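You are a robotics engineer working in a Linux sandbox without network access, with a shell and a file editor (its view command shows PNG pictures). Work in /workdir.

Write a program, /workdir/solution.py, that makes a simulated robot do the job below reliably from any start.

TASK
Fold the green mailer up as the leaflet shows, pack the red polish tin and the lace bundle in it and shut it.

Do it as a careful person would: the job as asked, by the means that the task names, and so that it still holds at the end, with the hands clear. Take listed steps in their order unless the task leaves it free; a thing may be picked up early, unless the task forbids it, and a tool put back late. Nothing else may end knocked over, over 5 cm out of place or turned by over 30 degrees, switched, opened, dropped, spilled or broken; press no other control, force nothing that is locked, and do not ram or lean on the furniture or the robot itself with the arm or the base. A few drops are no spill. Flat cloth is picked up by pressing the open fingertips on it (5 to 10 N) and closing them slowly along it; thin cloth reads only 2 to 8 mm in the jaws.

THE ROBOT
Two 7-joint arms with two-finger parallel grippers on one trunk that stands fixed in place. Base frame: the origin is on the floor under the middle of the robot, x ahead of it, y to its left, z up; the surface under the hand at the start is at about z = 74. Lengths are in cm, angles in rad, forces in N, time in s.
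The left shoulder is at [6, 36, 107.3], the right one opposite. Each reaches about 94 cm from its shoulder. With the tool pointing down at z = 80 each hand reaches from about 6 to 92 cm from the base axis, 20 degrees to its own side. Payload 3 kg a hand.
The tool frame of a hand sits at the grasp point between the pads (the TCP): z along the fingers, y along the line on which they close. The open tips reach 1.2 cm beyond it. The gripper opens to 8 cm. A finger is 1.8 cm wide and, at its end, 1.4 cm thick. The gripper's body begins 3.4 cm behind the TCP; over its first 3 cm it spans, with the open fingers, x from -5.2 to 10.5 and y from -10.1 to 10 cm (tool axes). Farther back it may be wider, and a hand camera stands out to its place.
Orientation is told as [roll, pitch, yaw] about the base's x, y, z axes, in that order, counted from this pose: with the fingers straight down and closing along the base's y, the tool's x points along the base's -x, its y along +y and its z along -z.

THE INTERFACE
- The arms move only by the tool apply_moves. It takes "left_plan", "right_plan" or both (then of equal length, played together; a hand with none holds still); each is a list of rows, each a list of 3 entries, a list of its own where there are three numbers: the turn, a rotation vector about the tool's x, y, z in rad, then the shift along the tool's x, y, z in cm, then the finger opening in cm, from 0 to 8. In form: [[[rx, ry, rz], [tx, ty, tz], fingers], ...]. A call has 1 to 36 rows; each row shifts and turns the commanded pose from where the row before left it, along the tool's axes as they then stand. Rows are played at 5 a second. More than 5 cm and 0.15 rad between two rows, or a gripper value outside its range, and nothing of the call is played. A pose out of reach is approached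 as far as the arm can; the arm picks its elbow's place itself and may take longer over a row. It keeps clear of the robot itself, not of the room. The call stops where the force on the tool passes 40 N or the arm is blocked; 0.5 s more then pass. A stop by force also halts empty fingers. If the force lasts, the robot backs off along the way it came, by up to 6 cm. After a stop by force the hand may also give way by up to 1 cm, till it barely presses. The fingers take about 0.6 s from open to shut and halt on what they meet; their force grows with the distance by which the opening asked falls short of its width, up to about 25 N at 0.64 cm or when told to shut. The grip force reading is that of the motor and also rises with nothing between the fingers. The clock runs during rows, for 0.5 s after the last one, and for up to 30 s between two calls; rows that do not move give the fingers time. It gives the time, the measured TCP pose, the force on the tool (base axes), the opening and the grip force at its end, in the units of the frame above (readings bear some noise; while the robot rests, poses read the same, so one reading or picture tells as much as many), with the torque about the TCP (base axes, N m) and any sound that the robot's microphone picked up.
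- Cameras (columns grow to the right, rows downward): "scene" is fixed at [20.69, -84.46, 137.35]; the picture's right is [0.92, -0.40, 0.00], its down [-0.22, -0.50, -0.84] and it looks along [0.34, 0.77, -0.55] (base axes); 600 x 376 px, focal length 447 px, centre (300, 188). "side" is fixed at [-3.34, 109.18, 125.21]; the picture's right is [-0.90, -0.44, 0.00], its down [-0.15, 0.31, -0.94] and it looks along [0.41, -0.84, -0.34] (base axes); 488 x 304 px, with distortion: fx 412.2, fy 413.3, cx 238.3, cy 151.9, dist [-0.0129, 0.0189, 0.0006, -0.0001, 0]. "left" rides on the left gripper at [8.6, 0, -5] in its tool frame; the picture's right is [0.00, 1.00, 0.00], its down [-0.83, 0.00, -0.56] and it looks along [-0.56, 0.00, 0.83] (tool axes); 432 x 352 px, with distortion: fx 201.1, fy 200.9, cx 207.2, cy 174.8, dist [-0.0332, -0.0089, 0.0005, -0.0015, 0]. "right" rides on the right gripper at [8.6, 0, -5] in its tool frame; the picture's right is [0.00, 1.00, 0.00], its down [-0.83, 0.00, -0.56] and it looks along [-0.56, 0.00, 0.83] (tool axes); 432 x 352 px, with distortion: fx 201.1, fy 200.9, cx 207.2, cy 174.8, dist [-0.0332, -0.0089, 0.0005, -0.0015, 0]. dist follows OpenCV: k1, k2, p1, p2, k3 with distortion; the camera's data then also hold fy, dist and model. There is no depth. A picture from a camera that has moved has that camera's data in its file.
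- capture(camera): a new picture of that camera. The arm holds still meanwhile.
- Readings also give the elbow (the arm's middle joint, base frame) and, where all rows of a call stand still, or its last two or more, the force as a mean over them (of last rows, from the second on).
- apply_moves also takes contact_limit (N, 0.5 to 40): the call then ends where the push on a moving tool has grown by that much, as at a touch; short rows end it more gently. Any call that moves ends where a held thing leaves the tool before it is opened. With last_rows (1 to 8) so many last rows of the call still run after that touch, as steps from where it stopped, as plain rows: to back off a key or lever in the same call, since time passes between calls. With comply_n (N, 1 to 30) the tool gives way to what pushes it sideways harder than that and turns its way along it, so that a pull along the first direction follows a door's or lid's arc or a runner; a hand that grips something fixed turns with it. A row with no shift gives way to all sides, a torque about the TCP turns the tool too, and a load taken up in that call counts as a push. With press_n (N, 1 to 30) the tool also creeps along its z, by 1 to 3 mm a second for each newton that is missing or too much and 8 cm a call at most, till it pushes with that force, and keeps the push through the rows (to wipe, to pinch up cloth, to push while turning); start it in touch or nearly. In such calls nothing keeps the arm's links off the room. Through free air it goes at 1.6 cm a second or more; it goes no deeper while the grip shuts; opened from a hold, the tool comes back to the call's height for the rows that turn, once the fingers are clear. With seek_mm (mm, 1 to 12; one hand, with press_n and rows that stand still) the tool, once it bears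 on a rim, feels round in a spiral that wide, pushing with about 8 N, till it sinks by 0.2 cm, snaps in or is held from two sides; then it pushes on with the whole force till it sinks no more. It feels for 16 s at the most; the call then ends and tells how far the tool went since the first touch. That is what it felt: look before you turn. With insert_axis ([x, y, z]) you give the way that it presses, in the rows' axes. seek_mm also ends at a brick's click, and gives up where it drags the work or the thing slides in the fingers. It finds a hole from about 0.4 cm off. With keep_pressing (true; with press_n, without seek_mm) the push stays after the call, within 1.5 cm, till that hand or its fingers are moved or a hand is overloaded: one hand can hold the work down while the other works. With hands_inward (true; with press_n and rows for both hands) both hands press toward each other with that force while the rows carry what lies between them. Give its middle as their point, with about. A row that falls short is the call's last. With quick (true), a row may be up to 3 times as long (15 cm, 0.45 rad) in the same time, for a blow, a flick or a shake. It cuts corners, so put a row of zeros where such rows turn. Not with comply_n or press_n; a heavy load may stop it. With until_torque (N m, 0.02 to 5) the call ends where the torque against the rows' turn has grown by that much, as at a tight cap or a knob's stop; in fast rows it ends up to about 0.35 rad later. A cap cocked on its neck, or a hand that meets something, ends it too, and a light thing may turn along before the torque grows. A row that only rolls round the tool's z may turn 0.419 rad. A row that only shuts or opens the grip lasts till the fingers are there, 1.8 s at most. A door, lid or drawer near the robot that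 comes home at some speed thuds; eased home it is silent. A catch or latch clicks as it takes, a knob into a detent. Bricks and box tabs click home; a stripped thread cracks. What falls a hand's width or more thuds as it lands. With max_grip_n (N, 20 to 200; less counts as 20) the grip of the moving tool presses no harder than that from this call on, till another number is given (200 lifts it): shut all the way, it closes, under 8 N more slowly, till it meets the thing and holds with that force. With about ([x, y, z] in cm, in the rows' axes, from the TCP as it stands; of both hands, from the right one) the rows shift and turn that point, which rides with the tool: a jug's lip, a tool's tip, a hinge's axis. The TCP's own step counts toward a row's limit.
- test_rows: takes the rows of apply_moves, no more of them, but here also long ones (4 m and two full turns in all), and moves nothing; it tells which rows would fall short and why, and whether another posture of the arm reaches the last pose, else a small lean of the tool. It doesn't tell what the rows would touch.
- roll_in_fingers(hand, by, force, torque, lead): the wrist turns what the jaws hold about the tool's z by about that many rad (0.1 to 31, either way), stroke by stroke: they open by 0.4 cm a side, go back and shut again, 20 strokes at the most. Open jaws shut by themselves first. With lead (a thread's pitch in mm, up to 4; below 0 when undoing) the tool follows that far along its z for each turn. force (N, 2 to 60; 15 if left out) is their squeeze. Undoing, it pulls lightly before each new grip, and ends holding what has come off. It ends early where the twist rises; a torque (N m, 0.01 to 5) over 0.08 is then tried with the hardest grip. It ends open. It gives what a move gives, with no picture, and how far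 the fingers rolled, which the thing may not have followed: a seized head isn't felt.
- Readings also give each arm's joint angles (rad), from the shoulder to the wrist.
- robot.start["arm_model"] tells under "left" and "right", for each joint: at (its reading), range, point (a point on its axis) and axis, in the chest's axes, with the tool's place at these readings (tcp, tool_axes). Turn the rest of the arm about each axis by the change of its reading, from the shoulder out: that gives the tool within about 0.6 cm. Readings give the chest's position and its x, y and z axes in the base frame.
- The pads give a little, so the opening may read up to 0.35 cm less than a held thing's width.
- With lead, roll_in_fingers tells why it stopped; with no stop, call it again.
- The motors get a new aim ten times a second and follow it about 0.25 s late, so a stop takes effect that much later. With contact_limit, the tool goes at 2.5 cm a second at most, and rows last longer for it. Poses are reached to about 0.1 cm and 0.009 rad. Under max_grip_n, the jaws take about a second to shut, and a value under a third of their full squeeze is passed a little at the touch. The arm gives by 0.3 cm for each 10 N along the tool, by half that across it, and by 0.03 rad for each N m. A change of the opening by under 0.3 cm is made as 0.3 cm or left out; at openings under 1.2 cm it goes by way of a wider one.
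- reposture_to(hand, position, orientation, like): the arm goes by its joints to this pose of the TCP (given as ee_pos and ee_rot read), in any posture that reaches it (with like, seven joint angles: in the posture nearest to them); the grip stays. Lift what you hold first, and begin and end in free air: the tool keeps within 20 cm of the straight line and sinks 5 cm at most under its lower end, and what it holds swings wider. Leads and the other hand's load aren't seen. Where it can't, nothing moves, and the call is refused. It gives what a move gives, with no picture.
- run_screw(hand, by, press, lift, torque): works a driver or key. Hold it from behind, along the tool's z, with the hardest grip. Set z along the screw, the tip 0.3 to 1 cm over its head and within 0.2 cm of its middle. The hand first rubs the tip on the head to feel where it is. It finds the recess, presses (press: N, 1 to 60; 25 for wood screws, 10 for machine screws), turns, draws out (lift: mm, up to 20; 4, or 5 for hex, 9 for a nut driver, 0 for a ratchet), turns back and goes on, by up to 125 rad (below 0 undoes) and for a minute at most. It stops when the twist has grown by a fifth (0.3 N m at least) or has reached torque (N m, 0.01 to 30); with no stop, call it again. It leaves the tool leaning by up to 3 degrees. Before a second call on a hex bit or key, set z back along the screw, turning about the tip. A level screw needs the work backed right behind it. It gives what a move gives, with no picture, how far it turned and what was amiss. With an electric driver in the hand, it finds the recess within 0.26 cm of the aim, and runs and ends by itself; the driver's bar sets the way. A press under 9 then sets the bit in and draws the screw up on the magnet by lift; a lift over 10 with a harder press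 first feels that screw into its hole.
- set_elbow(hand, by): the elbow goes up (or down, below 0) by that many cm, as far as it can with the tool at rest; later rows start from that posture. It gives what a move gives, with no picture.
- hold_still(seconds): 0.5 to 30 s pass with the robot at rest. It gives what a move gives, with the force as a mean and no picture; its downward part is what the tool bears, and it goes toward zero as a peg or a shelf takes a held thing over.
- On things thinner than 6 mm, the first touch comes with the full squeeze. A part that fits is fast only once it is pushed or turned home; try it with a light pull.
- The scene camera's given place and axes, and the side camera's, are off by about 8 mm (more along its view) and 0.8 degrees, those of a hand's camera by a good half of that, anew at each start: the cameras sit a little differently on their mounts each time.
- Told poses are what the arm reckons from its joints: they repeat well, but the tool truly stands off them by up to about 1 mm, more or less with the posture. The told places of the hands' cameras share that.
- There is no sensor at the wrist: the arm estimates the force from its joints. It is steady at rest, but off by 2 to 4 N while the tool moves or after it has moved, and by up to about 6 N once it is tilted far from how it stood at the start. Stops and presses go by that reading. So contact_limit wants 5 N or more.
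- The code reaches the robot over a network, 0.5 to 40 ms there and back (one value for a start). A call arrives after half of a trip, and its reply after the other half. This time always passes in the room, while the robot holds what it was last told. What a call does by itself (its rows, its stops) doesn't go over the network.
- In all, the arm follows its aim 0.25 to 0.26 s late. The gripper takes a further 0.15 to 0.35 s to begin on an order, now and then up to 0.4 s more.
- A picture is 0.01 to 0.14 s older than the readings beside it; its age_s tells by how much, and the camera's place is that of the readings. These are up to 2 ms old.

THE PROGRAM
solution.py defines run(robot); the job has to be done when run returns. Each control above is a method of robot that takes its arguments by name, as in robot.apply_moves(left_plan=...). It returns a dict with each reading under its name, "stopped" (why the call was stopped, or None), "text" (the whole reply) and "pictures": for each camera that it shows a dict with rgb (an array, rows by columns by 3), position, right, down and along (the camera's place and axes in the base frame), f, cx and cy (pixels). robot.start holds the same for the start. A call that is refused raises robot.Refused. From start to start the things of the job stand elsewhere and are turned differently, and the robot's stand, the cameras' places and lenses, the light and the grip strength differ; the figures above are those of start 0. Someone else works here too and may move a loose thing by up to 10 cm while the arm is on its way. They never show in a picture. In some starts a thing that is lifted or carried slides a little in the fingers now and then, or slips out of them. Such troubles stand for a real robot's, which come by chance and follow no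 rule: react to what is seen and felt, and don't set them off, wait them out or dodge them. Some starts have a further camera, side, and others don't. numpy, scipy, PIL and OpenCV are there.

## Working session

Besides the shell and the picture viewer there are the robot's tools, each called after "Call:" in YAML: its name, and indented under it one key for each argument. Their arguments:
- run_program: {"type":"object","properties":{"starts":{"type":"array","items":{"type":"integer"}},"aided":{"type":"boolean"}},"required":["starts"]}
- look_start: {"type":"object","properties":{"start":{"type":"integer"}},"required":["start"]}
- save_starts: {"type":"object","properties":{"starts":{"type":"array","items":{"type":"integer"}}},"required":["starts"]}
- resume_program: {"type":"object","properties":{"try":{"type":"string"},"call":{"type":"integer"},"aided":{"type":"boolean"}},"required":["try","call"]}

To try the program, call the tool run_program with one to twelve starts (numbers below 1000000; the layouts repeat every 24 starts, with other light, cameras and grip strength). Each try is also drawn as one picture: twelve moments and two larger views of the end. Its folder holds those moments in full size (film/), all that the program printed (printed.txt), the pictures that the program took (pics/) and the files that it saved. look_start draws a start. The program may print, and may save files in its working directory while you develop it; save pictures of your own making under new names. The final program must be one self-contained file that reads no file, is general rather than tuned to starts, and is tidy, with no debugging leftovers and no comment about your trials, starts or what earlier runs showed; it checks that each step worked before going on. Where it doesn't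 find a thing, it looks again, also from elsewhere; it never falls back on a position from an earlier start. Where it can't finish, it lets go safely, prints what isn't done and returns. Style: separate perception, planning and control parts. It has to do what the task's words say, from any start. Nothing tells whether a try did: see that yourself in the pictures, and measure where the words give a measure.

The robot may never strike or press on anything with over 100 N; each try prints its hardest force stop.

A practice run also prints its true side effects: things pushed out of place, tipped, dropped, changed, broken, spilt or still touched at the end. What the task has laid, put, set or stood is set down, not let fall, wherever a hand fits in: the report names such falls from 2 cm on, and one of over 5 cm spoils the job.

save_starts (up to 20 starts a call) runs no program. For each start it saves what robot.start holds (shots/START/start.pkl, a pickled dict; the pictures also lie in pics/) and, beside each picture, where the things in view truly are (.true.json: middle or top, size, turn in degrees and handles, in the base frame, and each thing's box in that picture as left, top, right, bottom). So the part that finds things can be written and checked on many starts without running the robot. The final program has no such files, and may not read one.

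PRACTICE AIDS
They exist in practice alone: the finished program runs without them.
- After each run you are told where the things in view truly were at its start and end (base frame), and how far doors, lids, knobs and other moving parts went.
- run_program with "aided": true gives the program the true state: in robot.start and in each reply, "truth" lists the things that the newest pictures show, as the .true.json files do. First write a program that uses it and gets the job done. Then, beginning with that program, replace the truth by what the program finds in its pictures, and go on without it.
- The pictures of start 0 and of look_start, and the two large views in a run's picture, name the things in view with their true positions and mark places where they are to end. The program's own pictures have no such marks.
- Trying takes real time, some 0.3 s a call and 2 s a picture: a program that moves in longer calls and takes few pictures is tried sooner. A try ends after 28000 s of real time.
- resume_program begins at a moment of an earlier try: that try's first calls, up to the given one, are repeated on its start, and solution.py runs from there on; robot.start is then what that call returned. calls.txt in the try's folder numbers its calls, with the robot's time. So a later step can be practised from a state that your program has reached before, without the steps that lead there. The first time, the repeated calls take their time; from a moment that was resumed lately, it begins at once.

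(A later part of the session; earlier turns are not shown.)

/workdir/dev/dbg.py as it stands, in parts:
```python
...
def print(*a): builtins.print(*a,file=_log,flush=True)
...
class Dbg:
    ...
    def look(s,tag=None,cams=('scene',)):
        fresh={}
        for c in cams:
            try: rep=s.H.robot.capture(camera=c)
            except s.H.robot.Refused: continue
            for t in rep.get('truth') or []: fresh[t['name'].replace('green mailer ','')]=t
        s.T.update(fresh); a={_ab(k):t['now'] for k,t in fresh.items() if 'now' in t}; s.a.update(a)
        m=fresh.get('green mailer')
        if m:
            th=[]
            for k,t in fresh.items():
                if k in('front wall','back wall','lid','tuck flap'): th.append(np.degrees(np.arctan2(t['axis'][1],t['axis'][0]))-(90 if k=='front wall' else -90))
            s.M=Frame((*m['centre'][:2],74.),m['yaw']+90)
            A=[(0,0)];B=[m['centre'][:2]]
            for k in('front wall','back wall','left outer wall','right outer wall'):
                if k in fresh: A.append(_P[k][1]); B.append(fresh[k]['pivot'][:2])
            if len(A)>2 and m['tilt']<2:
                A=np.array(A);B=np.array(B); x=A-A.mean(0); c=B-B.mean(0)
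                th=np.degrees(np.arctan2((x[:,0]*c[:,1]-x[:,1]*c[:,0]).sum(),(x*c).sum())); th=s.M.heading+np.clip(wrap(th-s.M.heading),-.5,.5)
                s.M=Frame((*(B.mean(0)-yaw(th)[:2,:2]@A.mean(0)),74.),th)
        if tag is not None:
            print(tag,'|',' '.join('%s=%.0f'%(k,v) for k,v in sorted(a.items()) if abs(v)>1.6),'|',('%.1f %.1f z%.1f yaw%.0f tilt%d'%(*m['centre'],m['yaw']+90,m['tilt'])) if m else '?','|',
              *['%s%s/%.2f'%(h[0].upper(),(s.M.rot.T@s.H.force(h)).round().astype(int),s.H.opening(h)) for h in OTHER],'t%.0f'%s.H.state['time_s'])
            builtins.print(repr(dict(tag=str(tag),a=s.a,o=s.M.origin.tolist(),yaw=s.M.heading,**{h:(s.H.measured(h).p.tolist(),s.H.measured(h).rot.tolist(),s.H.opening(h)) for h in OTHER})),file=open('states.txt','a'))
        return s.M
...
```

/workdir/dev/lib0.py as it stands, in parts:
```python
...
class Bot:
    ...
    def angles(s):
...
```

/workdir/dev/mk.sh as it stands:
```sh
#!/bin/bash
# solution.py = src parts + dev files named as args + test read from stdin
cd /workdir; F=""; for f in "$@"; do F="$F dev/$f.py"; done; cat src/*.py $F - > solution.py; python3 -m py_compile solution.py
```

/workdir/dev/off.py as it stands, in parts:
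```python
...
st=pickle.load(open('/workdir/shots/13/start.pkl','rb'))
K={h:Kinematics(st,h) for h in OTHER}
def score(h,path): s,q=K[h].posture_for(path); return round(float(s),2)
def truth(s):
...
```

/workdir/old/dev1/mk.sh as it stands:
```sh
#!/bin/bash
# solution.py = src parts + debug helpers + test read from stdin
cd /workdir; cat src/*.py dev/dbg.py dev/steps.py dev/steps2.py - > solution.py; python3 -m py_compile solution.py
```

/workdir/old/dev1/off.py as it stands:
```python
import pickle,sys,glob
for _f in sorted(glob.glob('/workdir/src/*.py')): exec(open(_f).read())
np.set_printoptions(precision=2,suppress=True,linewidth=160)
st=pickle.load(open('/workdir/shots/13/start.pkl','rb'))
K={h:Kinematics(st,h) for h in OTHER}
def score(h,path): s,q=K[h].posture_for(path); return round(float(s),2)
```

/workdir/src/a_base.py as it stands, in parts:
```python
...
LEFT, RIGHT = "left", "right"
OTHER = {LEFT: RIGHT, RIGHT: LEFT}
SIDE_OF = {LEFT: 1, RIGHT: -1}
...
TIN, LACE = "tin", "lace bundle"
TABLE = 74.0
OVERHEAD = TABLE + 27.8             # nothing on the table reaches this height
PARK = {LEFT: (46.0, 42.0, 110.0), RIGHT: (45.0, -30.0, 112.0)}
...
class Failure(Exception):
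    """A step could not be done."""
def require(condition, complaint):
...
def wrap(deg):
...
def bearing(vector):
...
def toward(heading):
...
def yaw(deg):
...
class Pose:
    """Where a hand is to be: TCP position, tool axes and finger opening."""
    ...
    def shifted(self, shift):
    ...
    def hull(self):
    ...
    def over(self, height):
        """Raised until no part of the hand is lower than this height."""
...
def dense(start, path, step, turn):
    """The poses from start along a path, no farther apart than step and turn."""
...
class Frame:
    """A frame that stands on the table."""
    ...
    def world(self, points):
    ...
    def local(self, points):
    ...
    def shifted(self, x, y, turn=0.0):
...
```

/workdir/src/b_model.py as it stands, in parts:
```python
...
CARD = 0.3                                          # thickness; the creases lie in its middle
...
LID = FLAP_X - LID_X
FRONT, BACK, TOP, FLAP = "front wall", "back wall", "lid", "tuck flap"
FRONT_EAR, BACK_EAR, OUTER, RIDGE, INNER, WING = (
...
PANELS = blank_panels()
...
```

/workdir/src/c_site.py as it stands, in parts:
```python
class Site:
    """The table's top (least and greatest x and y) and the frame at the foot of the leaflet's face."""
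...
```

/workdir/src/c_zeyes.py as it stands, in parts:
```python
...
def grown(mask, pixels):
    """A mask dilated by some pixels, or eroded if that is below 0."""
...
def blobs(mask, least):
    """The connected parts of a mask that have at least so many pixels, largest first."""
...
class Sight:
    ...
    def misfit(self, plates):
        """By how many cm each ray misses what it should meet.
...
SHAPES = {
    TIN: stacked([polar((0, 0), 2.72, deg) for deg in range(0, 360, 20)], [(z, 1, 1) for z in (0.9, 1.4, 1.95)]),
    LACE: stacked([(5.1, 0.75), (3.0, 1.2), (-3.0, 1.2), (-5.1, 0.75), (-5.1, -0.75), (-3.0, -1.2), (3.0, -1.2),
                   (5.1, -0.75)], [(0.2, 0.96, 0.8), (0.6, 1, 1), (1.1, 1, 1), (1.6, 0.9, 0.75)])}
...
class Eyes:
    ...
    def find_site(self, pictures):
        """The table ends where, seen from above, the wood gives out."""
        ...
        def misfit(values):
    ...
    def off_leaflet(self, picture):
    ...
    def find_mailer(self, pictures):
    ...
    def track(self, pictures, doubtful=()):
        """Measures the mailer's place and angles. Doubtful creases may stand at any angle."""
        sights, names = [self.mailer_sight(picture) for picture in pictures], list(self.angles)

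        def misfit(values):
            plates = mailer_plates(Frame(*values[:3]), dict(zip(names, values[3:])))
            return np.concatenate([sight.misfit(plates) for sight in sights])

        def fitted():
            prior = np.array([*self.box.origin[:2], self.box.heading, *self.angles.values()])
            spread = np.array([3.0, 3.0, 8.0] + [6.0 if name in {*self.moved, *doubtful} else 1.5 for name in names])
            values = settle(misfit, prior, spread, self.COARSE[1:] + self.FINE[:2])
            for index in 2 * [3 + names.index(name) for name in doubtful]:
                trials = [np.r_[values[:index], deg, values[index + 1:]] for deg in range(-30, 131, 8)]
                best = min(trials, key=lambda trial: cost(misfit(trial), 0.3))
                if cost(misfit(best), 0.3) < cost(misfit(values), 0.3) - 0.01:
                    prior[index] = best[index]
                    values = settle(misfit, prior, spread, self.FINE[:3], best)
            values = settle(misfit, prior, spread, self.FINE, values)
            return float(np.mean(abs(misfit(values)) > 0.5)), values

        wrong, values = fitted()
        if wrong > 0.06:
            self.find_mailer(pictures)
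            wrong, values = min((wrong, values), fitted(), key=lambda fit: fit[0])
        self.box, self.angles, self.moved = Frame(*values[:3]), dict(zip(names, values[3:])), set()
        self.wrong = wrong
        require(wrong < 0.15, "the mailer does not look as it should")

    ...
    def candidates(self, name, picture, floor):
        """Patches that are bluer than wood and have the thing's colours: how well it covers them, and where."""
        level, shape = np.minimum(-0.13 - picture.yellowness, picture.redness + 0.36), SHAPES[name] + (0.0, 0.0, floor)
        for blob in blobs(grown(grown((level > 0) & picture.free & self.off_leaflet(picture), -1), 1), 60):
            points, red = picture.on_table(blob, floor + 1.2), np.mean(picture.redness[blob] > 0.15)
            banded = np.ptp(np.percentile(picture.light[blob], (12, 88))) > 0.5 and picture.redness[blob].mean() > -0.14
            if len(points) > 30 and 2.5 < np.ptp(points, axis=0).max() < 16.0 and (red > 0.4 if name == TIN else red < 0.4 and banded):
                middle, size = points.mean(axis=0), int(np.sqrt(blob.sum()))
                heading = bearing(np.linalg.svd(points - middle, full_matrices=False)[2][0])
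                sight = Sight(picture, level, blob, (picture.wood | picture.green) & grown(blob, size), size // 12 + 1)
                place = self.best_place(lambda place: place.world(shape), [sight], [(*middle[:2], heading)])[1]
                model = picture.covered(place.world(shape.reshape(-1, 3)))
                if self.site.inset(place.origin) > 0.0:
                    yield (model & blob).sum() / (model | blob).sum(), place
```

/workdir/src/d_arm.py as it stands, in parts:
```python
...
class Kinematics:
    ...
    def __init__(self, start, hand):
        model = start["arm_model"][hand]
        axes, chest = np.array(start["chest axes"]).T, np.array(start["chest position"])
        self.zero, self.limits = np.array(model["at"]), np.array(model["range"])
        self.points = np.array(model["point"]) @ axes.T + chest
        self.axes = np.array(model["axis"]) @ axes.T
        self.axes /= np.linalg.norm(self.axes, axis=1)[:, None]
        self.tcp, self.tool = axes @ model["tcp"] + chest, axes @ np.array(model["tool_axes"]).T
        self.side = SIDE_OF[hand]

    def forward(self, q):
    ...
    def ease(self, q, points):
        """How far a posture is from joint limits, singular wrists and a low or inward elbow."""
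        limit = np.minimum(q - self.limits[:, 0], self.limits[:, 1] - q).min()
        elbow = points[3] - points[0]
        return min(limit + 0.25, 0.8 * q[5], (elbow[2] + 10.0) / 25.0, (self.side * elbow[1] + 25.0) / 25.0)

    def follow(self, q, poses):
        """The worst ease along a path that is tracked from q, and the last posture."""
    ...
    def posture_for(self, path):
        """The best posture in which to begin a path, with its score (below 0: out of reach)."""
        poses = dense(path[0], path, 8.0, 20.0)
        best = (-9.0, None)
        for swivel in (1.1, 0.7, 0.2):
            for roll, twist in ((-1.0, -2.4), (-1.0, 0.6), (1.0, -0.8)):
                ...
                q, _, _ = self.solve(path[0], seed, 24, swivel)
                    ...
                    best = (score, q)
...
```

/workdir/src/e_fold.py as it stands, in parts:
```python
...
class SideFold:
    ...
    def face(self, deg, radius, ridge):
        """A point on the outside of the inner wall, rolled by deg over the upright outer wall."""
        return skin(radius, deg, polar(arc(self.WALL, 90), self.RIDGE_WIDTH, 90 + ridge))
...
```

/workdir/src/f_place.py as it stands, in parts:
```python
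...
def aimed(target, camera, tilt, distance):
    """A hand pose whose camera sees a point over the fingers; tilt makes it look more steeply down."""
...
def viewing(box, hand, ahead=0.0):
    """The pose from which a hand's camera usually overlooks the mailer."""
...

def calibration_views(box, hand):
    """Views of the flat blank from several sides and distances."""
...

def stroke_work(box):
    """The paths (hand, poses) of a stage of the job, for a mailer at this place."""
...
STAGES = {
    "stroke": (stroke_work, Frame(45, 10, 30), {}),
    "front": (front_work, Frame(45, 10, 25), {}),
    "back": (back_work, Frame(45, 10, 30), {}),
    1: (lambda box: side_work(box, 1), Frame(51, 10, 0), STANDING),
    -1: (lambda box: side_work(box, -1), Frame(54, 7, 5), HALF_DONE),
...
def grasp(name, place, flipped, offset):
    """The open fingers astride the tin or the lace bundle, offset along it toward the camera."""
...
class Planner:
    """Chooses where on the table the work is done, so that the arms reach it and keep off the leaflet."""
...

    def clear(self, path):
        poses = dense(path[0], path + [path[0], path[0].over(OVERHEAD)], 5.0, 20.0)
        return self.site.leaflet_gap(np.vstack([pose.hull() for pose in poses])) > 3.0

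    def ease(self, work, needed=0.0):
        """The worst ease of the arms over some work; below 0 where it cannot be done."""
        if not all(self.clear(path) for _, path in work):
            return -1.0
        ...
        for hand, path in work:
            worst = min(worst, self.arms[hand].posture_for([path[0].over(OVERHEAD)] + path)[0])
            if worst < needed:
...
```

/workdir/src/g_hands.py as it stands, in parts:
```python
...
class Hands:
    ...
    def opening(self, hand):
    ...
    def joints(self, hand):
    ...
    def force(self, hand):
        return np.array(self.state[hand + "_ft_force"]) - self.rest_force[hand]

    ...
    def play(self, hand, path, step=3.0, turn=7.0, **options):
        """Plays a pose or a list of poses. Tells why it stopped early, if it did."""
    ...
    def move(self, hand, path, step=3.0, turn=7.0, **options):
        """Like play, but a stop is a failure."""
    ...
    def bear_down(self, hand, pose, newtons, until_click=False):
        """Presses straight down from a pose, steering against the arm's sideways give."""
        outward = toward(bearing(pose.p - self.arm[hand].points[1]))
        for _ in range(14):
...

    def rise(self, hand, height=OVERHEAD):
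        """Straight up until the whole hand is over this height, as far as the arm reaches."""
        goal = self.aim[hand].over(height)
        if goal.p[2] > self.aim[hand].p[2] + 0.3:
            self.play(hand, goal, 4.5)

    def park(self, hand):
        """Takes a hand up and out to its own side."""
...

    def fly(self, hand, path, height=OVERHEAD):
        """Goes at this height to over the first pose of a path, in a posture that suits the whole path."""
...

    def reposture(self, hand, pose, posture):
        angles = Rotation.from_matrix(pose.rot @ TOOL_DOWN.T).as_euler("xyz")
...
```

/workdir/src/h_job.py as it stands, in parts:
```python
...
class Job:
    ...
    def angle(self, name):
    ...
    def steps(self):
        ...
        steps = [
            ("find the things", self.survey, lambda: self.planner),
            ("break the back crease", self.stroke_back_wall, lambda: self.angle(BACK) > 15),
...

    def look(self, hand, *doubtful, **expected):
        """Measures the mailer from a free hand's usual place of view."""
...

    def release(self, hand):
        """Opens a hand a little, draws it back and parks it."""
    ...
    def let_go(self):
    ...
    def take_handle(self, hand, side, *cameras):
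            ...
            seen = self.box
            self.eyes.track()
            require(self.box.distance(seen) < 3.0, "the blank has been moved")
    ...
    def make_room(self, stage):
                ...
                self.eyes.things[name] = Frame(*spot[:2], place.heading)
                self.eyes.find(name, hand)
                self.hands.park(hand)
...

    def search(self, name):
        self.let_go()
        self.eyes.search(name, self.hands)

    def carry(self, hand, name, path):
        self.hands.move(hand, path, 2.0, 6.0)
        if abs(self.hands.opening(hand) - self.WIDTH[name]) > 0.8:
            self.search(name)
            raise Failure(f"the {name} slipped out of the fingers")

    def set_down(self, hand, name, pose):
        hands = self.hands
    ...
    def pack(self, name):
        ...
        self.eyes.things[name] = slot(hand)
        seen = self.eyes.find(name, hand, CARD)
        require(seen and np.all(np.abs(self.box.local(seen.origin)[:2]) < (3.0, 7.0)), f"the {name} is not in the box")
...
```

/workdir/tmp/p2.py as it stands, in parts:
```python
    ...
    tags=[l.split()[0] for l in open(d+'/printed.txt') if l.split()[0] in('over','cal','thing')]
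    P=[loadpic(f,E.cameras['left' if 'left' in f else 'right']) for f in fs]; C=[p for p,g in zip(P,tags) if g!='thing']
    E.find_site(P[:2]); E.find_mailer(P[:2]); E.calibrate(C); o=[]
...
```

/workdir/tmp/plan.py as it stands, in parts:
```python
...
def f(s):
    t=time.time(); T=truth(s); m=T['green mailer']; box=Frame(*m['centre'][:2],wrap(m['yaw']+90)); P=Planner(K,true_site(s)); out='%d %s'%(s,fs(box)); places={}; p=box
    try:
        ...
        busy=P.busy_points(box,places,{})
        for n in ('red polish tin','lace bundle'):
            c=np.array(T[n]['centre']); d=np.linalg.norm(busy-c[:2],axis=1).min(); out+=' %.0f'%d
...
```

View /workdir/tmp/a.png

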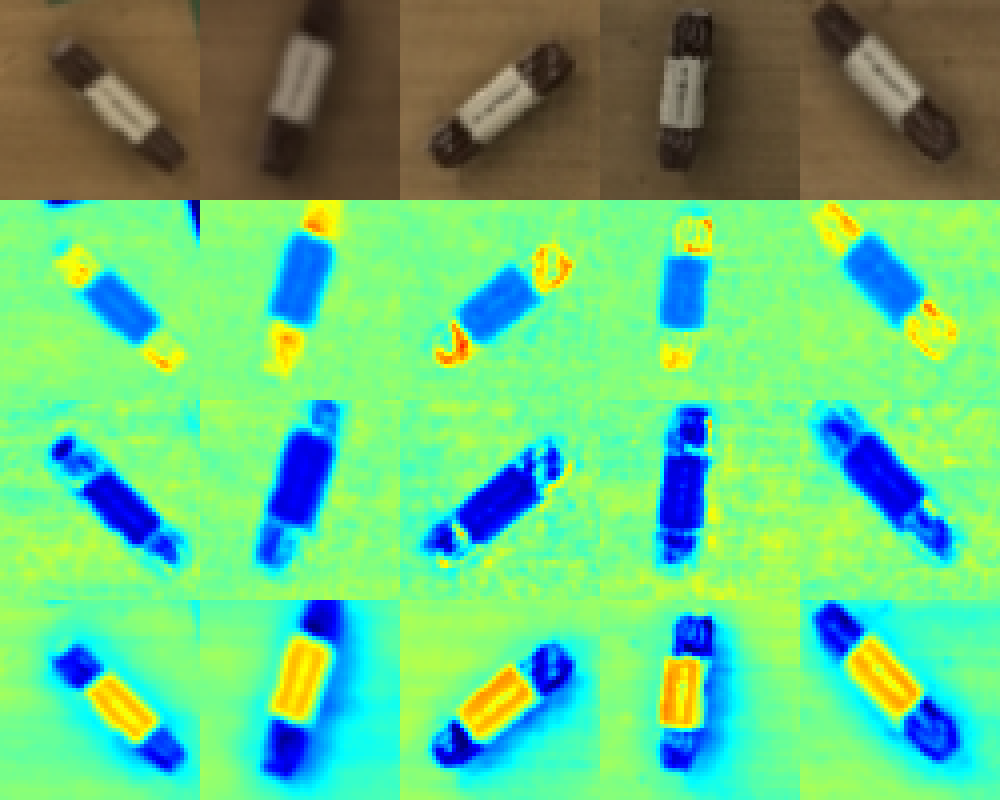

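```bash
cd /workdir; python3 - <<'E'
s=open('/workdir/src/c_zeyes.py').read()
a=s.index('        level, shape = np.minimum'); b=s.index('            points, red =')
s=s[:a]+'''        level = np.minimum(np.maximum(picture.redness, 0.0) - picture.yellowness - 0.12, picture.redness + 0.36)
        patches, shape = (level > 0) & picture.free & self.off_leaflet(picture), SHAPES[name] + (0.0, 0.0, floor)
        for blob in blobs(grown(grown(grown(patches, 1), -2), 1), 60):
'''+s[b:]
open('/workdir/src/c_zeyes.py','w').write(s)
s=open('/workdir/tmp/p1.py').read()
s=s.replace("cameras['left' if 'left' in f else 'right'])","cameras['left' if 'left' in f else 'right'],6. if i>=len(fs)-3 and s not in(7,16) else 8.)").replace("for f in fs]","for i,f in enumerate(fs)]")
open('/workdir/tmp/p1.py','w').write(s)
E
export OMP_NUM_THREADS=1; python3 tmp/p2.py | grep lace;  python3 tmp/p1.py | grep -v site
```

```text
   lace [[0.74], [0.81]]
   lace [[0.83], [0.87]]
   lace [[0.85], [0.82]]
   lace [[], [0.82]]
   lace [[], [0.86]]
   lace [[], [0.87]]
  rough [-0.03 -0.97] 0.0 0.3s cal True 12 [-0.05  0.04] 0.3 0.6s L[ 0.01  0.82 -0.1   0.19 -0.34  0.07] R[-0.23  0.17 -0.17 -0.6  -0.1   1.28]
  tin (-0.1,-0.1) - (0.0,0.0) (0.0,0.1) - - (-0.0,0.0) (-0.1,0.1) (0.0,0.1) (0.0,0.2) (0.3,0.1) (0.1,0.1) (-0.1,-0.1) (-0.1,-0.3) (-0.1,-0.2) - - -
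  lac (-0.1,0.3,-1) (0.3,-0.0,-0) (0.1,0.1,0) - (0.2,0.1,-1) - (-0.0,0.2,-0) (0.2,0.1,-2) (0.2,-0.1,-2) - - (0.2,-0.0,-1) - - - (0.1,-0.1,-0) (0.4,-0.0,-0) (0.4,0.0,0)
  rough [0.09 0.48] -0.6 0.2s cal True 10 [0.04 0.07] -0.5 0.5s L[-0.29 -0.38 -0.32 -0.1   0.02 -0.37] R[-0.18 -0.17 -0.28 -0.42 -0.33 -1.18]
  tin (6.8,-5.1) - (6.8,-5.2) - - - (6.7,-5.0) - (6.8,-5.3) (6.8,-5.3) (6.8,-5.1) (2.0,-1.6) - - -
  lac (0.3,-0.3,-5) (0.2,0.0,-2) (0.1,0.0,-1) - (0.6,-0.0,-1) - - - - - - - (0.1,0.0,-0) (0.1,0.1,0) (0.2,0.0,0)
  rough [-0.39 -0.34] -0.5 0.3s cal True 12 [-0. -0.] -0.5 0.6s L[ 0.04  0.72  0.15 -0.2   0.01 -0.01] R[-0.55  0.34  0.35 -0.34  0.18  0.17]
  tin (-0.1,0.0) (0.1,-0.0) (-0.0,-0.0) - - - - - - - - -
  lac (-0.0,-0.0,-1) (-0.1,-0.1,-2) - - - (0.1,0.2,-6) (0.0,0.0,-1) (-0.2,0.0,-1) - (-0.2,0.0,-1) - (0.5,0.1,-2)
  rough [-0.02  0.17] 0.3 0.3s cal True 12 [ 0.01 -0.04] 0.1 0.6s L[ 0.18 -0.2   0.76  0.04  0.22 -0.05] R[ 0.09 -0.27  0.01  0.22  0.02  0.31]
  tin (-0.0,0.1) (0.2,0.1) (-0.0,0.0) - - - - - - (0.3,0.1) - - (-0.1,-0.0) (-0.1,-0.0) - - - -
  lac - (0.2,-0.2,-1) (-0.0,-0.0,-1) - (-0.2,-0.3,-1) - - (0.2,-0.2,-1) - (0.1,-0.0,3) - - - - - (0.3,-0.1,-0) (0.1,-0.1,-0) (-0.0,-0.1,0)
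  rough [ 1.1  -0.29] -0.1 0.3s cal True 11 [ 0.13 -0.06] -0.0 0.5s L[-0.12 -0.04  0.13  0.58  0.03  0.29] R[-0.22  0.16  0.03  0.88  0.42 -0.38]
  tin (0.2,0.0) - (0.1,-0.1) - - - - - (0.1,-0.2) - - (0.0,0.1) (0.0,0.2) - - - -
  lac - (0.3,0.3,0) (0.2,0.3,0) - - - (0.3,0.9,-1) - - - - - - - (0.2,0.2,-0) (0.4,0.2,-1) (0.4,0.2,-1)
  rough [-0.24 -0.8 ] 0.4 0.3s cal True 12 [0.06 0.13] 0.3 0.6s L[ 0.38  0.21 -0.35  0.53  0.33  0.09] R[-0.41  0.45  0.11  0.58  0.55  0.81]
  tin (0.0,-0.1) (0.1,-0.2) (0.0,-0.2) - (0.3,-0.0) - - (-0.1,-0.0) - (-0.1,-0.0) - - (-0.1,-0.0)
  lac - (-0.3,0.0,-0) (-0.0,0.1,0) - (0.7,0.4,-0) - (0.8,0.3,-2) (-0.2,0.0,1) - (-0.3,0.1,0) - - -
```

```bash
cd /workdir; tail -12 runs/078_start16/calls.txt | cut -c1-260; tail -8 runs/078_start7/calls.txt | cut -c1-260; python3 - <<'E'
exec(open('/workdir/dev/off.py').read())
print(K['left'].limits.T)
for h,p,hd in (('left',(38.6,31.1),180),('left',(32.7,30.9),180),('right',(31.3,-23.5),161),('right',(30,-27.7),224)):
  for hd in (hd,90,270,0,135,225):
    g=grasp(TIN,Frame(*p,hd),0,0); s,q=K[h].posture_for([g.over(OVERHEAD),g]); s2,q2=K[h].posture_for([g]); print(h,p,hd,round(s,2),q,round(s2,2),q2)
E
```

```text
44 52.8 s capture
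45 54.5 s apply_moves
46 56.0 s apply_moves
47 61.3 s reposture_to
48 62.8 s apply_moves
49 64.9 s apply_moves
50 64.9 s capture
51 65.6 s apply_moves
52 66.9 s apply_moves
53 68.2 s apply_moves
54 68.9 s apply_moves
55 69.7 s apply_moves
52 65.6 s apply_moves
53 66.3 s apply_moves
54 67.1 s apply_moves
55 71.7 s reposture_to
56 73.5 s apply_moves
57 75.2 s apply_moves
58 76.3 s apply_moves
59 77.8 s apply_moves
[[-2.86 -1.73 -2.86  0.1  -2.86 -0.58 -3.65]
 [ 2.86  1.73  2.86  3.04  2.86  3.12  2.08]]
left (38.6, 31.1) 180 0.23 [-1.63  1.58  2.09  2.67 -1.1   1.81  1.1 ] 0.56 [-1.33  0.82  1.08  2.72 -1.62  0.7   1.21]
left (38.6, 31.1) 90 0.23 [-1.63  1.58  2.09  2.67 -1.1   1.81 -0.47] 0.57 [-1.35  0.84  1.09  2.72 -1.63  0.72 -0.36]
left (38.6, 31.1) 270 0.23 [-1.63  1.58  2.09  2.67 -1.11  1.81 -3.61] 0.39 [-1.35  0.84  1.09  2.72 -1.63  0.72 -3.5 ]
left (38.6, 31.1) 0 0.23 [-1.63  1.58  2.09  2.67 -1.1   1.81 -2.04] 0.56 [-1.33  0.82  1.08  2.72 -1.62  0.7  -1.93]
left (38.6, 31.1) 135 0.23 [-1.63  1.58  2.09  2.67 -1.1   1.8   0.31] 0.57 [-1.34  0.83  1.08  2.72 -1.62  0.71  0.42]
left (38.6, 31.1) 225 0.23 [-1.63  1.58  2.09  2.67 -1.1   1.81  1.88] 0.33 [-1.32  0.8   1.07  2.72 -1.61  0.69  2.  ]
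left (32.7, 30.9) 180 0.19 [-1.67  1.73  2.18  2.81 -1.04  1.91  1.18] 0.43 [-1.4   0.74  1.07  2.86 -1.75  0.65  1.32]
left (32.7, 30.9) 90 0.19 [-1.67  1.73  2.18  2.81 -1.04  1.91 -0.39] 0.43 [-1.39  0.72  1.06  2.86 -1.74  0.62 -0.25]
left (32.7, 30.9) 270 -0.0 [-1.67  1.73  2.18  2.81 -1.04  1.91 -3.53] 0.43 [-1.43  0.77  1.09  2.86 -1.75  0.68 -3.4 ]
left (32.7, 30.9) 0 0.19 [-1.67  1.73  2.18  2.81 -1.04  1.91 -1.96] 0.43 [-1.41  0.74  1.07  2.86 -1.75  0.65 -1.82]
left (32.7, 30.9) 135 0.19 [-1.67  1.73  2.18  2.81 -1.04  1.91  0.39] 0.43 [-1.37  0.7   1.05  2.86 -1.74  0.61  0.54]
left (32.7, 30.9) 225 0.19 [-1.67  1.73  2.18  2.81 -1.04  1.91  1.97] -0.02 [-1.42  0.76  1.08  2.86 -1.75  0.67  2.08]
right (31.3, -23.5) 161 0.17 [-1.37  1.73  2.16  2.78 -1.06  1.92  1.79] 0.42 [-1.11  0.75  1.07  2.84 -1.72  0.65  1.91]
right (31.3, -23.5) 90 0.17 [-1.37  1.73  2.16  2.78 -1.06  1.92 -3.26] 0.45 [-1.15  0.8   1.09  2.84 -1.73  0.7  -3.14]
right (31.3, -23.5) 270 0.17 [-1.37  1.73  2.16  2.78 -1.06  1.92 -0.12] 0.45 [-1.09  0.73  1.06  2.83 -1.71  0.63  0.01]
right (31.3, -23.5) 0 0.17 [-1.37  1.73  2.16  2.78 -1.06  1.92 -1.69] 0.45 [-1.12  0.76  1.08  2.84 -1.72  0.66 -1.57]
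right (31.3, -23.5) 135 -0.04 [-1.49  1.56  2.18  2.8  -0.99  1.75  2.08] -0.11 [ 0.39  0.27  0.16  3.    0.34 -0.13  1.  ]
right (31.3, -23.5) 225 0.17 [-1.37  1.73  2.16  2.78 -1.06  1.92  0.67] 0.45 [-1.08  0.71  1.05  2.83 -1.71  0.61  0.8 ]
right (30, -27.7) 224 -0.01 [-1.59  1.73  2.21  2.85 -0.99  1.9   0.54] 0.39 [-1.27  0.68  1.05  2.9  -1.78  0.59  0.73]
right (30, -27.7) 90 -0.01 [-1.59  1.73  2.21  2.85 -0.99  1.9  -3.4 ] 0.38 [-1.33  0.76  1.09  2.91 -1.8   0.68 -3.24]
right (30, -27.7) 270 -0.01 [-1.59  1.73  2.21  2.85 -0.99  1.9  -0.26] 0.39 [-1.28  0.7   1.06  2.9  -1.79  0.61 -0.08]
right (30, -27.7) 0 -0.01 [-1.59  1.73  2.21  2.85 -0.99  1.9  -1.83] 0.38 [-1.3   0.73  1.07  2.9  -1.79  0.64 -1.66]
right (30, -27.7) 135 -0.0 [-1.6   1.73  2.21  2.86 -0.99  1.89  2.08] -0.06 [-0.11  0.31  0.08  2.84 -1.78  0.03 -3.65]
right (30, -27.7) 225 -0.01 [-1.59  1.73  2.21  2.85 -0.99  1.9   0.52] 0.39 [-1.27  0.68  1.05  2.9  -1.78  0.6   0.71]
```

```bash
cd /workdir; mkdir -p bak; cp -r src bak/src_a; python3 - <<'E'
import re
def sub(path,*pairs):
    s=open(path).read()
    for a,b in zip(pairs[::2],pairs[1::2]):
        assert s.count(a)>=1,(path,a)
        s=s.replace(a,b)
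    open(path,'w').write(s)
open('/workdir/dev/ed.py','w').write('''def sub(path,*pairs):
    path='/workdir/src/'+path+'.py' if '/' not in path else path
    s=open(path).read()
    for a,b in zip(pairs[::2],pairs[1::2]):
        assert s.count(a)>=1,(path,a)
        s=s.replace(a,b)
    open(path,'w').write(s)
def between(path,a,b,new):
    path='/workdir/src/'+path+'.py' if '/' not in path else path
    s=open(path).read(); i=s.index(a); j=s.index(b,i+1) if b else len(s)
    open(path,'w').write(s[:i]+new+s[j:])
''')
exec(open('/workdir/dev/ed.py').read())
sub('d_arm','        self.side = SIDE_OF[hand]\n','''        self.hand, self.shoulder = hand, self.points[1]

    def way_up(self, pose, height=OVERHEAD):
        """The poses by which the hand leaves a pose for a height. Near its shoulder it has to go outward."""
        cramped, outward = 37.0 - np.linalg.norm((pose.p - self.shoulder)[:2]), toward(bearing(PARK[self.hand] - pose.p))
        if cramped < 0.0:
            return [pose.over(height)]
        return [pose.over(TABLE + 11.0), pose.over(height).shifted(1.2 * cramped * outward)]
''','self.side * elbow','SIDE_OF[self.hand] * elbow')
sub('f_place','''    def clear(self, path):
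        poses = dense(path[0], path + [path[0], path[0].over(OVERHEAD)], 5.0, 20.0)
''','''    def clear(self, path):
        poses = dense(path[0], path, 5.0, 20.0)
''','''        if not all(self.clear(path) for _, path in work):''','''        work = [(hand, self.arms[hand].way_up(path[0])[::-1] + path) for hand, path in work]
        if not all(self.clear(path) for _, path in work):''',"posture_for([path[0].over(OVERHEAD)] + path)","posture_for(path)")
between('f_place','def calibration_views','def stroke_work','''def overviews(hand):
    """Views over the table: first those that between the two hands show most of it."""
    return [aimed(np.array([x, y * SIDE_OF[hand], TABLE]), 180.0, 28.0, distance)
            for x, y, distance in ((48, 22, 50), (63, 20, 50), (45, 44, 42), (50, 0, 42), (62, 40, 42))]


def calibration_views(box, hand):
    """Views of the flat blank from several sides and distances."""
    return [aimed(box.world((5.0, 0.0, 0.0)), 180.0 - turn * SIDE_OF[hand], tilt, distance) for turn, tilt, distance in (
        (-10, 22, 42), (25, 15, 23), (55, 0, 34), (80, 10, 23), (115, 15, 38), (150, 25, 25), (-20, 10, 24))]


''')
between('g_hands','    def rise(self','    def park(self','''    def rise(self, hand, height=OVERHEAD):
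        """Up until the whole hand is over this height, as far as the arm reaches."""
        if self.aim[hand].hull()[:, 2].min() < height - 0.3:
            self.play(hand, self.arm[hand].way_up(self.aim[hand], height), 4.5)

''')
between('g_hands','    def fly(self','    def reposture(self','''    def fly(self, hand, path):
        """Goes overhead to over the first pose of a path, in a posture that suits the whole path."""
        arm = self.arm[hand]
        descent = arm.way_up(path[0])[::-1]
        self.rise(hand)
        way = [pose.over(OVERHEAD) for pose in dense(self.aim[hand], descent[:1], 8.0, 20.0)]
        direct, _ = arm.follow(self.joints(hand), way + dense(descent[0], descent + path, 8.0, 20.0))
        if direct < 0.45:
            parked = Pose(PARK[hand], path[0].rot, path[0].opening)
            score, posture = arm.posture_for([parked] + descent + path)
            require(max(score, direct) >= 0.0, f"the {hand} hand cannot reach its work")
            if score > direct + 0.1 or direct < 0.0:
                self.park(hand)
                self.reposture(hand, parked, posture)
                way = []
        self.move(hand, way + descent, 4.5, 8.0)

''')
sub('g_hands','self.arm[hand].points[1]','self.arm[hand].shoulder')
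between('h_job','    def look(self, hand','    def release(self','''    def view(self, hand, pose):
        self.hands.fly(hand, [pose])
        self.hands.move(hand, pose, 4.5)
        return self.eyes.shoot(hand)

    def views(self, hand, poses):
        """Pictures from those of some poses that the hand can get to."""
        for pose in poses:
            try:
                yield self.view(hand, pose)
            except Failure:
                self.hands.park(hand)

    def measure(self, *doubtful):
        self.eyes.track([self.eyes.shoot(hand) for hand in OTHER], doubtful)

    def look(self, hand, *doubtful):
        """Measures the mailer with a free hand at its usual place of view."""
        self.hands.fly(hand, [viewing(self.box, hand, 6.0 if self.angle(BACK) < 60 else 0.0)])
        self.measure(*doubtful)

    def survey(self):
        eyes, close = self.eyes, []
        self.let_go()
        wide = [picture for hand in OTHER for picture in self.views(hand, overviews(hand)[1::-1])]
        eyes.find_site(wide)
        eyes.find_mailer(wide)
        planner = Planner(self.hands.arm, eyes.site)
        for hand in OTHER:
            self.hands.park(OTHER[hand])
            poses = [pose for pose in calibration_views(self.box, hand) if planner.ease([(hand, [pose])]) > 0.1]
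            close += itertools.islice(self.views(hand, poses), 5)
        require(eyes.calibrate(close + wide), "the views of the blank do not agree")
        eyes.find_site(wide)
        for name in (TIN, LACE):
            if not eyes.find(name, wide + close):
                self.search(name)
        planner, place, self.places = Planner(self.hands.arm, eyes.site), self.box, {}
        for stage in STAGES:
            place = self.places[stage] = planner.place(stage, place)
        self.planner = planner

''')
between('h_job','    def search(self, name)','    def carry(self','''    def search(self, name):
        """Looks for a loose thing from several places."""
        self.let_go()
        for hand in sorted(OTHER, key=lambda hand: (hand == LEFT) != (name == TIN)):
            self.hands.park(OTHER[hand])
            for picture in self.views(hand, overviews(hand)):
                if self.eyes.find(name, [picture]):
                    return
        raise Failure(f"the {name} is nowhere to be seen")

''')
sub('h_job','self.eyes.track()','self.measure()','self.eyes.find(name, hand)','self.eyes.find(name, [self.eyes.shoot(hand)])','self.eyes.find(name, hand, CARD)','self.eyes.find(name, [self.eyes.shoot(hand)], CARD)')
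sub('c_zeyes','return float(np.mean(abs(misfit(values)) > 0.5)), values','return np.sum(abs(misfit(values)) > 0.5) / (1 + sum(sum(s.counts[:2]) for s in sights)), values','if wrong > 0.06:','if wrong > 0.12:','wrong < 0.15','wrong < 0.3')
E
cat > dev/tr.py <<'E'


# ---- dev only
import builtins, traceback, pickle, base64, time
np.set_printoptions(precision=2, suppress=True, linewidth=170)
_log=open('log.txt','w')
def print(*a): builtins.print(*a,file=_log,flush=True)
def _ab(k): return ''.join(w[0] for w in k.split()) if ' ' in k else k
_PIV={'front wall':(-5.65,0),'back wall':(5.65,0),'left outer wall':(0,9.83),'right outer wall':(0,-9.83)}
USE_TRUTH=False; STATE=None; STOP=None; TRIES=None; QUIET=False
class Proxy:
    def __init__(s,robot,n=0): s.r=robot; s.n=n; s.start=robot.start; s.Refused=robot.Refused; s.T={}; s.fresh={}; s.rec=[]; s.take(robot.start); s.peak=0
    def take(s,rep):
        s.fresh={t['name'].replace('green mailer ',''):t for t in rep.get('truth') or []}; s.T.update(s.fresh); s.t=rep['time_s']
    def __getattr__(s,name):
        f=getattr(s.r,name)
        def g(**k):
            s.n+=1; rep=f(**k); s.take(rep)
            if rep.get('stopped'): print('   !',s.n,rep['stopped'][:110])
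            for key in rep:
                if 'out of reach' in key: print('   !',s.n,key[:60])
            if 'heard' in rep['text']: print('   ~',s.n,re.search('heard[^\n]*',rep['text']).group(0)[:60])
            s.peak=max(s.peak,*[np.linalg.norm(rep[h+'_ft_force']) for h in OTHER])
            return rep
        return g
    def box(s,T):
        m=T.get('green mailer')
        if not m: return None
        M=Frame(*m['centre'][:2],wrap(m['yaw']+90)); A=[(0,0)]+[p for k,p in _PIV.items() if k in T]; B=[m['centre'][:2]]+[T[k]['pivot'][:2] for k in _PIV if k in T]
        if len(A)>2 and m['tilt']<2:
            A=np.array(A);B=np.array(B); x=A-A.mean(0); c=B-B.mean(0)
            th=np.degrees(np.arctan2((x[:,0]*c[:,1]-x[:,1]*c[:,0]).sum(),(x*c).sum())); th=M.heading+np.clip(wrap(th-M.heading),-.5,.5)
            M=Frame(*(B.mean(0)-yaw(th)[:2,:2]@A.mean(0)),th)
        return M
def _angles(T): return {k:t['now'] for k,t in T.items() if 'now' in t and k in PANELS}
def _fs(f): return '(%.1f,%.1f,%.0f)'%(*f.origin[:2],f.heading) if f else '?'
P=None; JOB=None; _last={}
def note(tag='',all=False):
    """true angles that changed since the last note"""
    a=_angles(P.fresh); H=JOB.hands; m=P.fresh.get('green mailer')
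    ch=' '.join('%s=%.0f'%(_ab(k),v) for k,v in a.items() if abs(v-(0 if all else _last.get(k,0)))>2.5); _last.update({k:v for k,v in a.items() if abs(v-_last.get(k,0))>2.5})
    print(' ',P.n,tag,'|',ch,'|',_fs(P.box(P.fresh)),('tilt%d'%m['tilt']) if m and m['tilt']>1 else '',*['%s%s/%.2f'%(h[0].upper(),(JOB.box.rot.T@H.force(h)).round().astype(int),H.opening(h)) for h in OTHER if H.aim[h].p[2]<100 and JOB.box])
_Eyes=Eyes
class Eyes(_Eyes):
    def shoot(s,hand):
        p=super().shoot(hand); p.tag=(P.n,hand,JOB.hands.opening(hand)); p.truth=P.fresh; return p
    def snap(s): return dict(box=s.box and (*s.box.origin[:2],s.box.heading),angles=dict(s.angles),moved=set(s.moved),cams={h:(c.mount,c.wood) for h,c in s.cameras.items()},site=s.site and (s.site.low,s.site.high,(*s.site.leaflet.origin[:2],s.site.leaflet.heading)))
    def record(s,kind,pictures,**k):
        T={}
        for p in pictures: T.update(p.truth)
        P.rec.append(dict(kind=kind,pics=[p.tag for p in pictures],T=T,**s.snap(),**k)); pickle.dump(P.rec,open('rec.pkl','wb')); return T
    def calibrate(s,pictures):
        T=s.record('cal',pictures); ok=super().calibrate(pictures); M=P.box(T)
        if M: print('  cal',ok,len(pictures),M.local(s.box.origin)[:2],'%.1f'%wrap(s.box.heading-M.heading))
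        return ok
    def track(s,pictures,doubtful=()):
        T=s.record('track',pictures,doubtful=doubtful); M=P.box(T); a=_angles(T); fail=None
        try: super().track(pictures,doubtful)
        except Failure as e: fail=e
        if M:
            P.fresh=T; e=M.local(s.box.origin)
            note('see %.2f,%.2f,%.1f w%.2f '%(e[0],e[1],wrap(s.box.heading-M.heading),s.wrong)+' '.join('%s%+.0f'%(_ab(k),s.angles[k]-v) for k,v in a.items() if abs(s.angles[k]-v)>(5 if 'top' not in k and 'inner' not in k else 14)))
        else: print(' ',P.n,'see w%.2f'%s.wrong,_fs(s.box),' '.join('%s=%.0f'%(_ab(k),v) for k,v in s.angles.items() if abs(v-_last.get(k,0))>4)); _last.update({k:v for k,v in s.angles.items() if abs(v-_last.get(k,0))>4})
        if USE_TRUTH and M: s.box=M; s.angles.update(a)
        elif fail: raise fail
    def find(s,name,pictures,floor=0.0):
        T=s.record('find',pictures,name=name,floor=floor); f=super().find(name,pictures,floor); t=T.get('red polish tin' if name==TIN else name)
        if t:
            F=Frame(*t['centre'][:2],t['yaw']); print(' ',P.n,name[:4],_fs(F),'z%.1f'%(t['centre'][2]-74),'err',f and '%s %.0f'%((f.origin-F.origin)[:2],wrap(2*(f.heading-F.heading))/2*(name==LACE)))
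            if USE_TRUTH: f=s.things[name]=F
        else: print(' ',P.n,name[:4],f and _fs(f))
        return f
_Job=Job
class Halt(BaseException): pass
def _plain(j):
    H=j.hands
    return dict(n=P.n,eyes=j.eyes.snap(),things={k:(*f.origin[:2],f.heading) for k,f in j.eyes.things.items()},places={k:(*f.origin[:2],f.heading) for k,f in j.places.items()},
      attrs={k:v for k,v in vars(j).items() if k not in('hands','eyes','planner','places')},aim={h:(a.p,a.rot,a.opening) for h,a in H.aim.items()},rest=dict(H.rest_force),model=P.start['arm_model'])
class Job(_Job):
    def achieve(s,goal,action,done,*more):
        if STATE and not getattr(P,'going',0):
            if goal!=STATE['goal']: return True
            P.going=1
        if goal==STOP: raise Halt
        def act():
            pickle.dump(dict(_plain(s),goal=goal),open('state_%d.pkl'%P.n,'wb')); print('==',P.n,goal,'t%.0f'%P.t,'peak%.0f'%P.peak); P.peak=0; action()
        ok=super().achieve(goal,act,done,*more)
        if goal=='find the things' and ok: print('  site',s.eyes.site.low,s.eyes.site.high,_fs(s.eyes.site.leaflet),*[_fs(p) for p in s.places.values()])
        return ok
def restore(j,S):
    E=j.eyes; e=S['eyes']; E.box=Frame(*e['box']); E.angles=e['angles']; E.moved=e['moved']; E.site=Site(*e['site'][:2],Frame(*e['site'][2]))
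    for h,(m,w) in e['cams'].items(): E.cameras[h].mount,E.cameras[h].wood=m,w
    E.things={k:Frame(*v) for k,v in S['things'].items()}; j.places={k:Frame(*v) for k,v in S['places'].items()}; vars(j).update(S['attrs'])
    j.hands.aim={h:Pose(*v) for h,v in S['aim'].items()}; j.hands.rest_force=S['rest']; j.planner=Planner(j.hands.arm,E.site)
def run(robot):
    global P,JOB
    P=Proxy(robot,STATE['n'] if STATE else 0)
    if STATE: P.start=dict(P.start,arm_model=STATE['model'])
    JOB=Job(P)
    if TRIES: JOB.TRIES=TRIES
    if STATE: restore(JOB,STATE)
    try: (globals().get('experiment') or (lambda j: j.run()))(JOB)
    except Halt: print('halt',P.n)
    except Exception: print(traceback.format_exc()[-900:])
    print('end',P.n,'t%.0f'%P.t,'peak%.0f'%P.peak)
E
cat > dev/st.sh <<'E'
#!/bin/bash
# prints a STATE line for resuming: st.sh RUNDIRPREFIX CALL
python3 -c "
import base64,glob
f=sorted(glob.glob('/workdir/runs/$1*/state_$2.pkl'))[-1]
print('STATE=pickle.loads(base64.b64decode(%r))'%base64.b64encode(open(f,'rb').read()))"
E
chmod +x dev/st.sh; echo "USE_TRUTH=True; TRIES=2" | dev/mk.sh tr
cat > dev/layouts.py <<'E'
_NEAR=[26,21,23.5,20,42,27.5,32.5,21.5,21,26.5,23.5,36.5,27.5,30,37.5,37.5,21,26,26,25,35,27.5,36,25]
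def true_site(s):
    l=truth(s).get('leaflet'); c=(*l['centre'][:2],l['yaw']) if l else {0:(74.2,-37.9,-93),9:(83,-41,-90)}.get(s,(_NEAR[s]+52,-38,-90))
    return Site((_NEAR[s],-62),(_NEAR[s]+70,66),Frame(c[0],c[1],c[2]+90).shifted(-9.65,0))
E
export OMP_NUM_THREADS=1; time python3 tmp/plan.py
```

```text
0 (45,11,18) =0.46 (42,10,15)0.20 =0.40 (51,10,0)0.27 (51,10,5)0.22 (45,-5,-15)0.28 | (right,-1,180,-90) 10/10 1->[64. 46.] 2->[ 44. -42.] 19s
1 (36,15,-11) (45,10,25)0.53 (42,10,10)0.25 =0.44 (51,10,0)0.27 (51,7,-5)0.25 (54,25,0)0.25 | (right,-1,180,-90) 10/10 3->[40. 52.] 14 24s
2 (38,-9,20) (45,10,30)0.59 (42,13,20)0.25 =0.33 (51,10,0)0.27 (54,7,0)0.21 (51,16,-20)0.24 | (right,-1,180,-90) 10/10 0->[36. 48.] 8 16s
3 (49,1,-15) (45,10,30)0.59 (42,10,15)0.20 =0.40 (51,10,0)0.27 (51,7,5)0.23 (51,16,-20)0.24 | (right,-1,180,-90) 10/10 0->[32. 44.] 17 20s
4 (59,7,21) (54,10,40)0.61 (54,10,25)0.39 (51,7,35)0.27 (54,10,0)0.26 (54,7,5)0.27 =0.45 | (right,-1,180,-90) 10/10 5->[70. 46.] 4->[ 58. -38.] 9s
5 (41,-3,-26) (45,10,30)0.59 (45,10,15)0.20 (45,10,30)0.37 (51,10,0)0.27 (54,7,5)0.27 (45,4,-5)0.28 | (right,-1,180,-90) 10/10 0->[70. 42.] 9 10s
6 (60,6,-17) (45,10,30)0.59 (45,7,25)0.21 =0.36 (51,10,0)0.27 (54,7,5)0.27 (48,7,-5)0.25 | (left,1,180,-90) 4/10 | (right,-1,180,-90) 10/10 1->[42. 54.] 5->[ 54. -38.] 8s
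7 (51,-6,-16) (45,10,30)0.59 (45,7,25)0.21 =0.36 (51,10,0)0.27 (54,7,5)0.27 (51,10,-5)0.26 | (right,-1,180,-90) 10/10 2->[30. 42.] 9 8s
8 (36,13,1) (42,10,30)0.55 (42,10,10)0.25 =0.44 (51,10,0)0.27 (48,10,0)0.23 (48,25,10)0.14 | (right,-1,180,-90) 10/10 1->[66. 44.] 5->[ 40. -34.] 20s
9 (57,-2,-71) (45,10,30)0.59 (45,7,25)0.21 =0.36 (51,10,0)0.27 (54,7,5)0.27 (48,7,-5)0.25 | (right,-1,180,-90) 14/20 | (right,-1,0,-90) 10/10 | (right,-1,180,-90) 10/10 0->[36. 46.] 10 9s
10 (41,-2,7) (42,10,30)0.55 (42,13,20)0.25 =0.33 (51,10,0)0.27 (48,7,0)0.29 (45,16,15)0.22 | (right,-1,180,-90) 10/10 0->[36. 48.] 8 15s
11 (63,10,-95) (48,10,30)0.62 (48,10,25)0.21 =0.37 (51,10,0)0.27 (54,7,5)0.27 (51,7,-5)0.28 | (right,-1,180,-90) 11/20 | (left,1,180,-90) 10/10 | (right,-1,180,-90) 10/10 FAIL the mailer cannot be brought past the leaflet 9s
12 (41,-6,-33) (45,10,30)0.59 (45,10,15)0.20 (45,10,30)0.37 (51,10,0)0.27 (54,7,5)0.27 (45,4,-5)0.28 | (right,-1,180,-90) 10/10 0->[36. 46.] 8->[ 42. -38.] 8s
13 (51,9,7) (45,10,30)0.59 (45,7,20)0.20 =0.38 (51,10,0)0.27 (54,7,5)0.27 (48,7,-5)0.25 | (right,-1,180,-90) 10/10 4->[66. 44.] 7->[ 42. -30.] 6s
14 (52,14,-18) (48,10,30)0.62 =0.21 =0.42 (51,10,0)0.27 (54,7,5)0.27 (51,7,0)0.37 | (left,1,180,-90) 4/10 | (right,-1,180,-90) 10/10 3->[46. 56.] 3->[ 58. -38.] 8s
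15 (61,-3,42) (48,10,30)0.62 =0.21 =0.42 (51,10,0)0.27 (54,7,5)0.27 (51,7,0)0.37 | (left,1,0,-90) 7/10 | (right,-1,180,-90) 10/10 0->[66. 44.] 2->[ 56. -38.] 5s
16 (45,4,-15) (51,13,45)0.62 (57,28,5)0.26 (45,13,30)0.35 (51,10,0)0.27 (63,19,25)0.19 (48,25,10)0.14 | (left,1,180,-90) 10/10 | (left,1,180,-90) 10/10 | (left,1,180,-90) 10/10 | (left,1,180,-90) 10/10 0->[30. 50.] 12 51s
17 (58,5,66) (45,10,30)0.59 (45,10,15)0.20 (45,10,30)0.37 (51,10,0)0.27 (54,7,5)0.27 (45,4,-5)0.28 | (left,1,0,-90) 10/10 | (right,-1,180,-90) 10/10 0->[36. 46.] 4->[ 50. -38.] 10s
18 (44,-13,-8) (45,10,30)0.59 (45,10,15)0.20 (45,10,30)0.37 (51,10,0)0.27 (54,7,0)0.21 (45,-2,-10)0.31 | (left,1,0,-90) 14/20 | (right,-1,180,-90) 10/10 0->[70. 42.] 5->[ 36. -48.] 25s
19 (45,-11,121) (45,10,30)0.59 (45,7,25)0.21 =0.36 (51,10,0)0.27 (54,7,5)0.27 (48,7,0)0.32 | (left,-1,180,-90) 1/10 | (left,-1,0,-90) 1/10 | (right,1,180,-90) 4/10 | (right,-1,180,-90) 10/10 0->[34. 44.] 8->[ 50. -38.] 12s
20 (52,-9,119) (45,10,30)0.59 (48,10,25)0.21 =0.37 (51,10,0)0.27 (54,7,5)0.27 (51,7,-5)0.28 | (right,1,180,-90) 1/10 | (right,1,180,-90) 7/10 | (right,-1,180,-90) 10/10 0->[70. 42.] 5->[ 56. -38.] 9s
21 (55,10,153) (42,10,25)0.50 (42,10,10)0.25 =0.44 (51,10,0)0.27 (48,10,0)0.23 (45,-5,-15)0.28 | (right,1,180,-90) 7/10 FAIL neither hand can take the blank 18s
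22 (54,1,7) (48,10,30)0.62 =0.21 =0.42 (51,10,0)0.27 (54,7,5)0.27 (51,7,-5)0.28 | (right,-1,180,-90) 10/10 0->[66. 44.] 11 5s
23 (45,2,115) (45,10,30)0.59 (42,10,15)0.20 =0.40 (51,10,0)0.27 (51,7,5)0.23 (45,-2,-10)0.31 | (left,-1,0,-90) 4/10 | (left,1,180,-90) 4/10 FAIL neither hand can take the blank 25s
real	3m5.136s
user	5m46.020s
sys	0m0.144s
```

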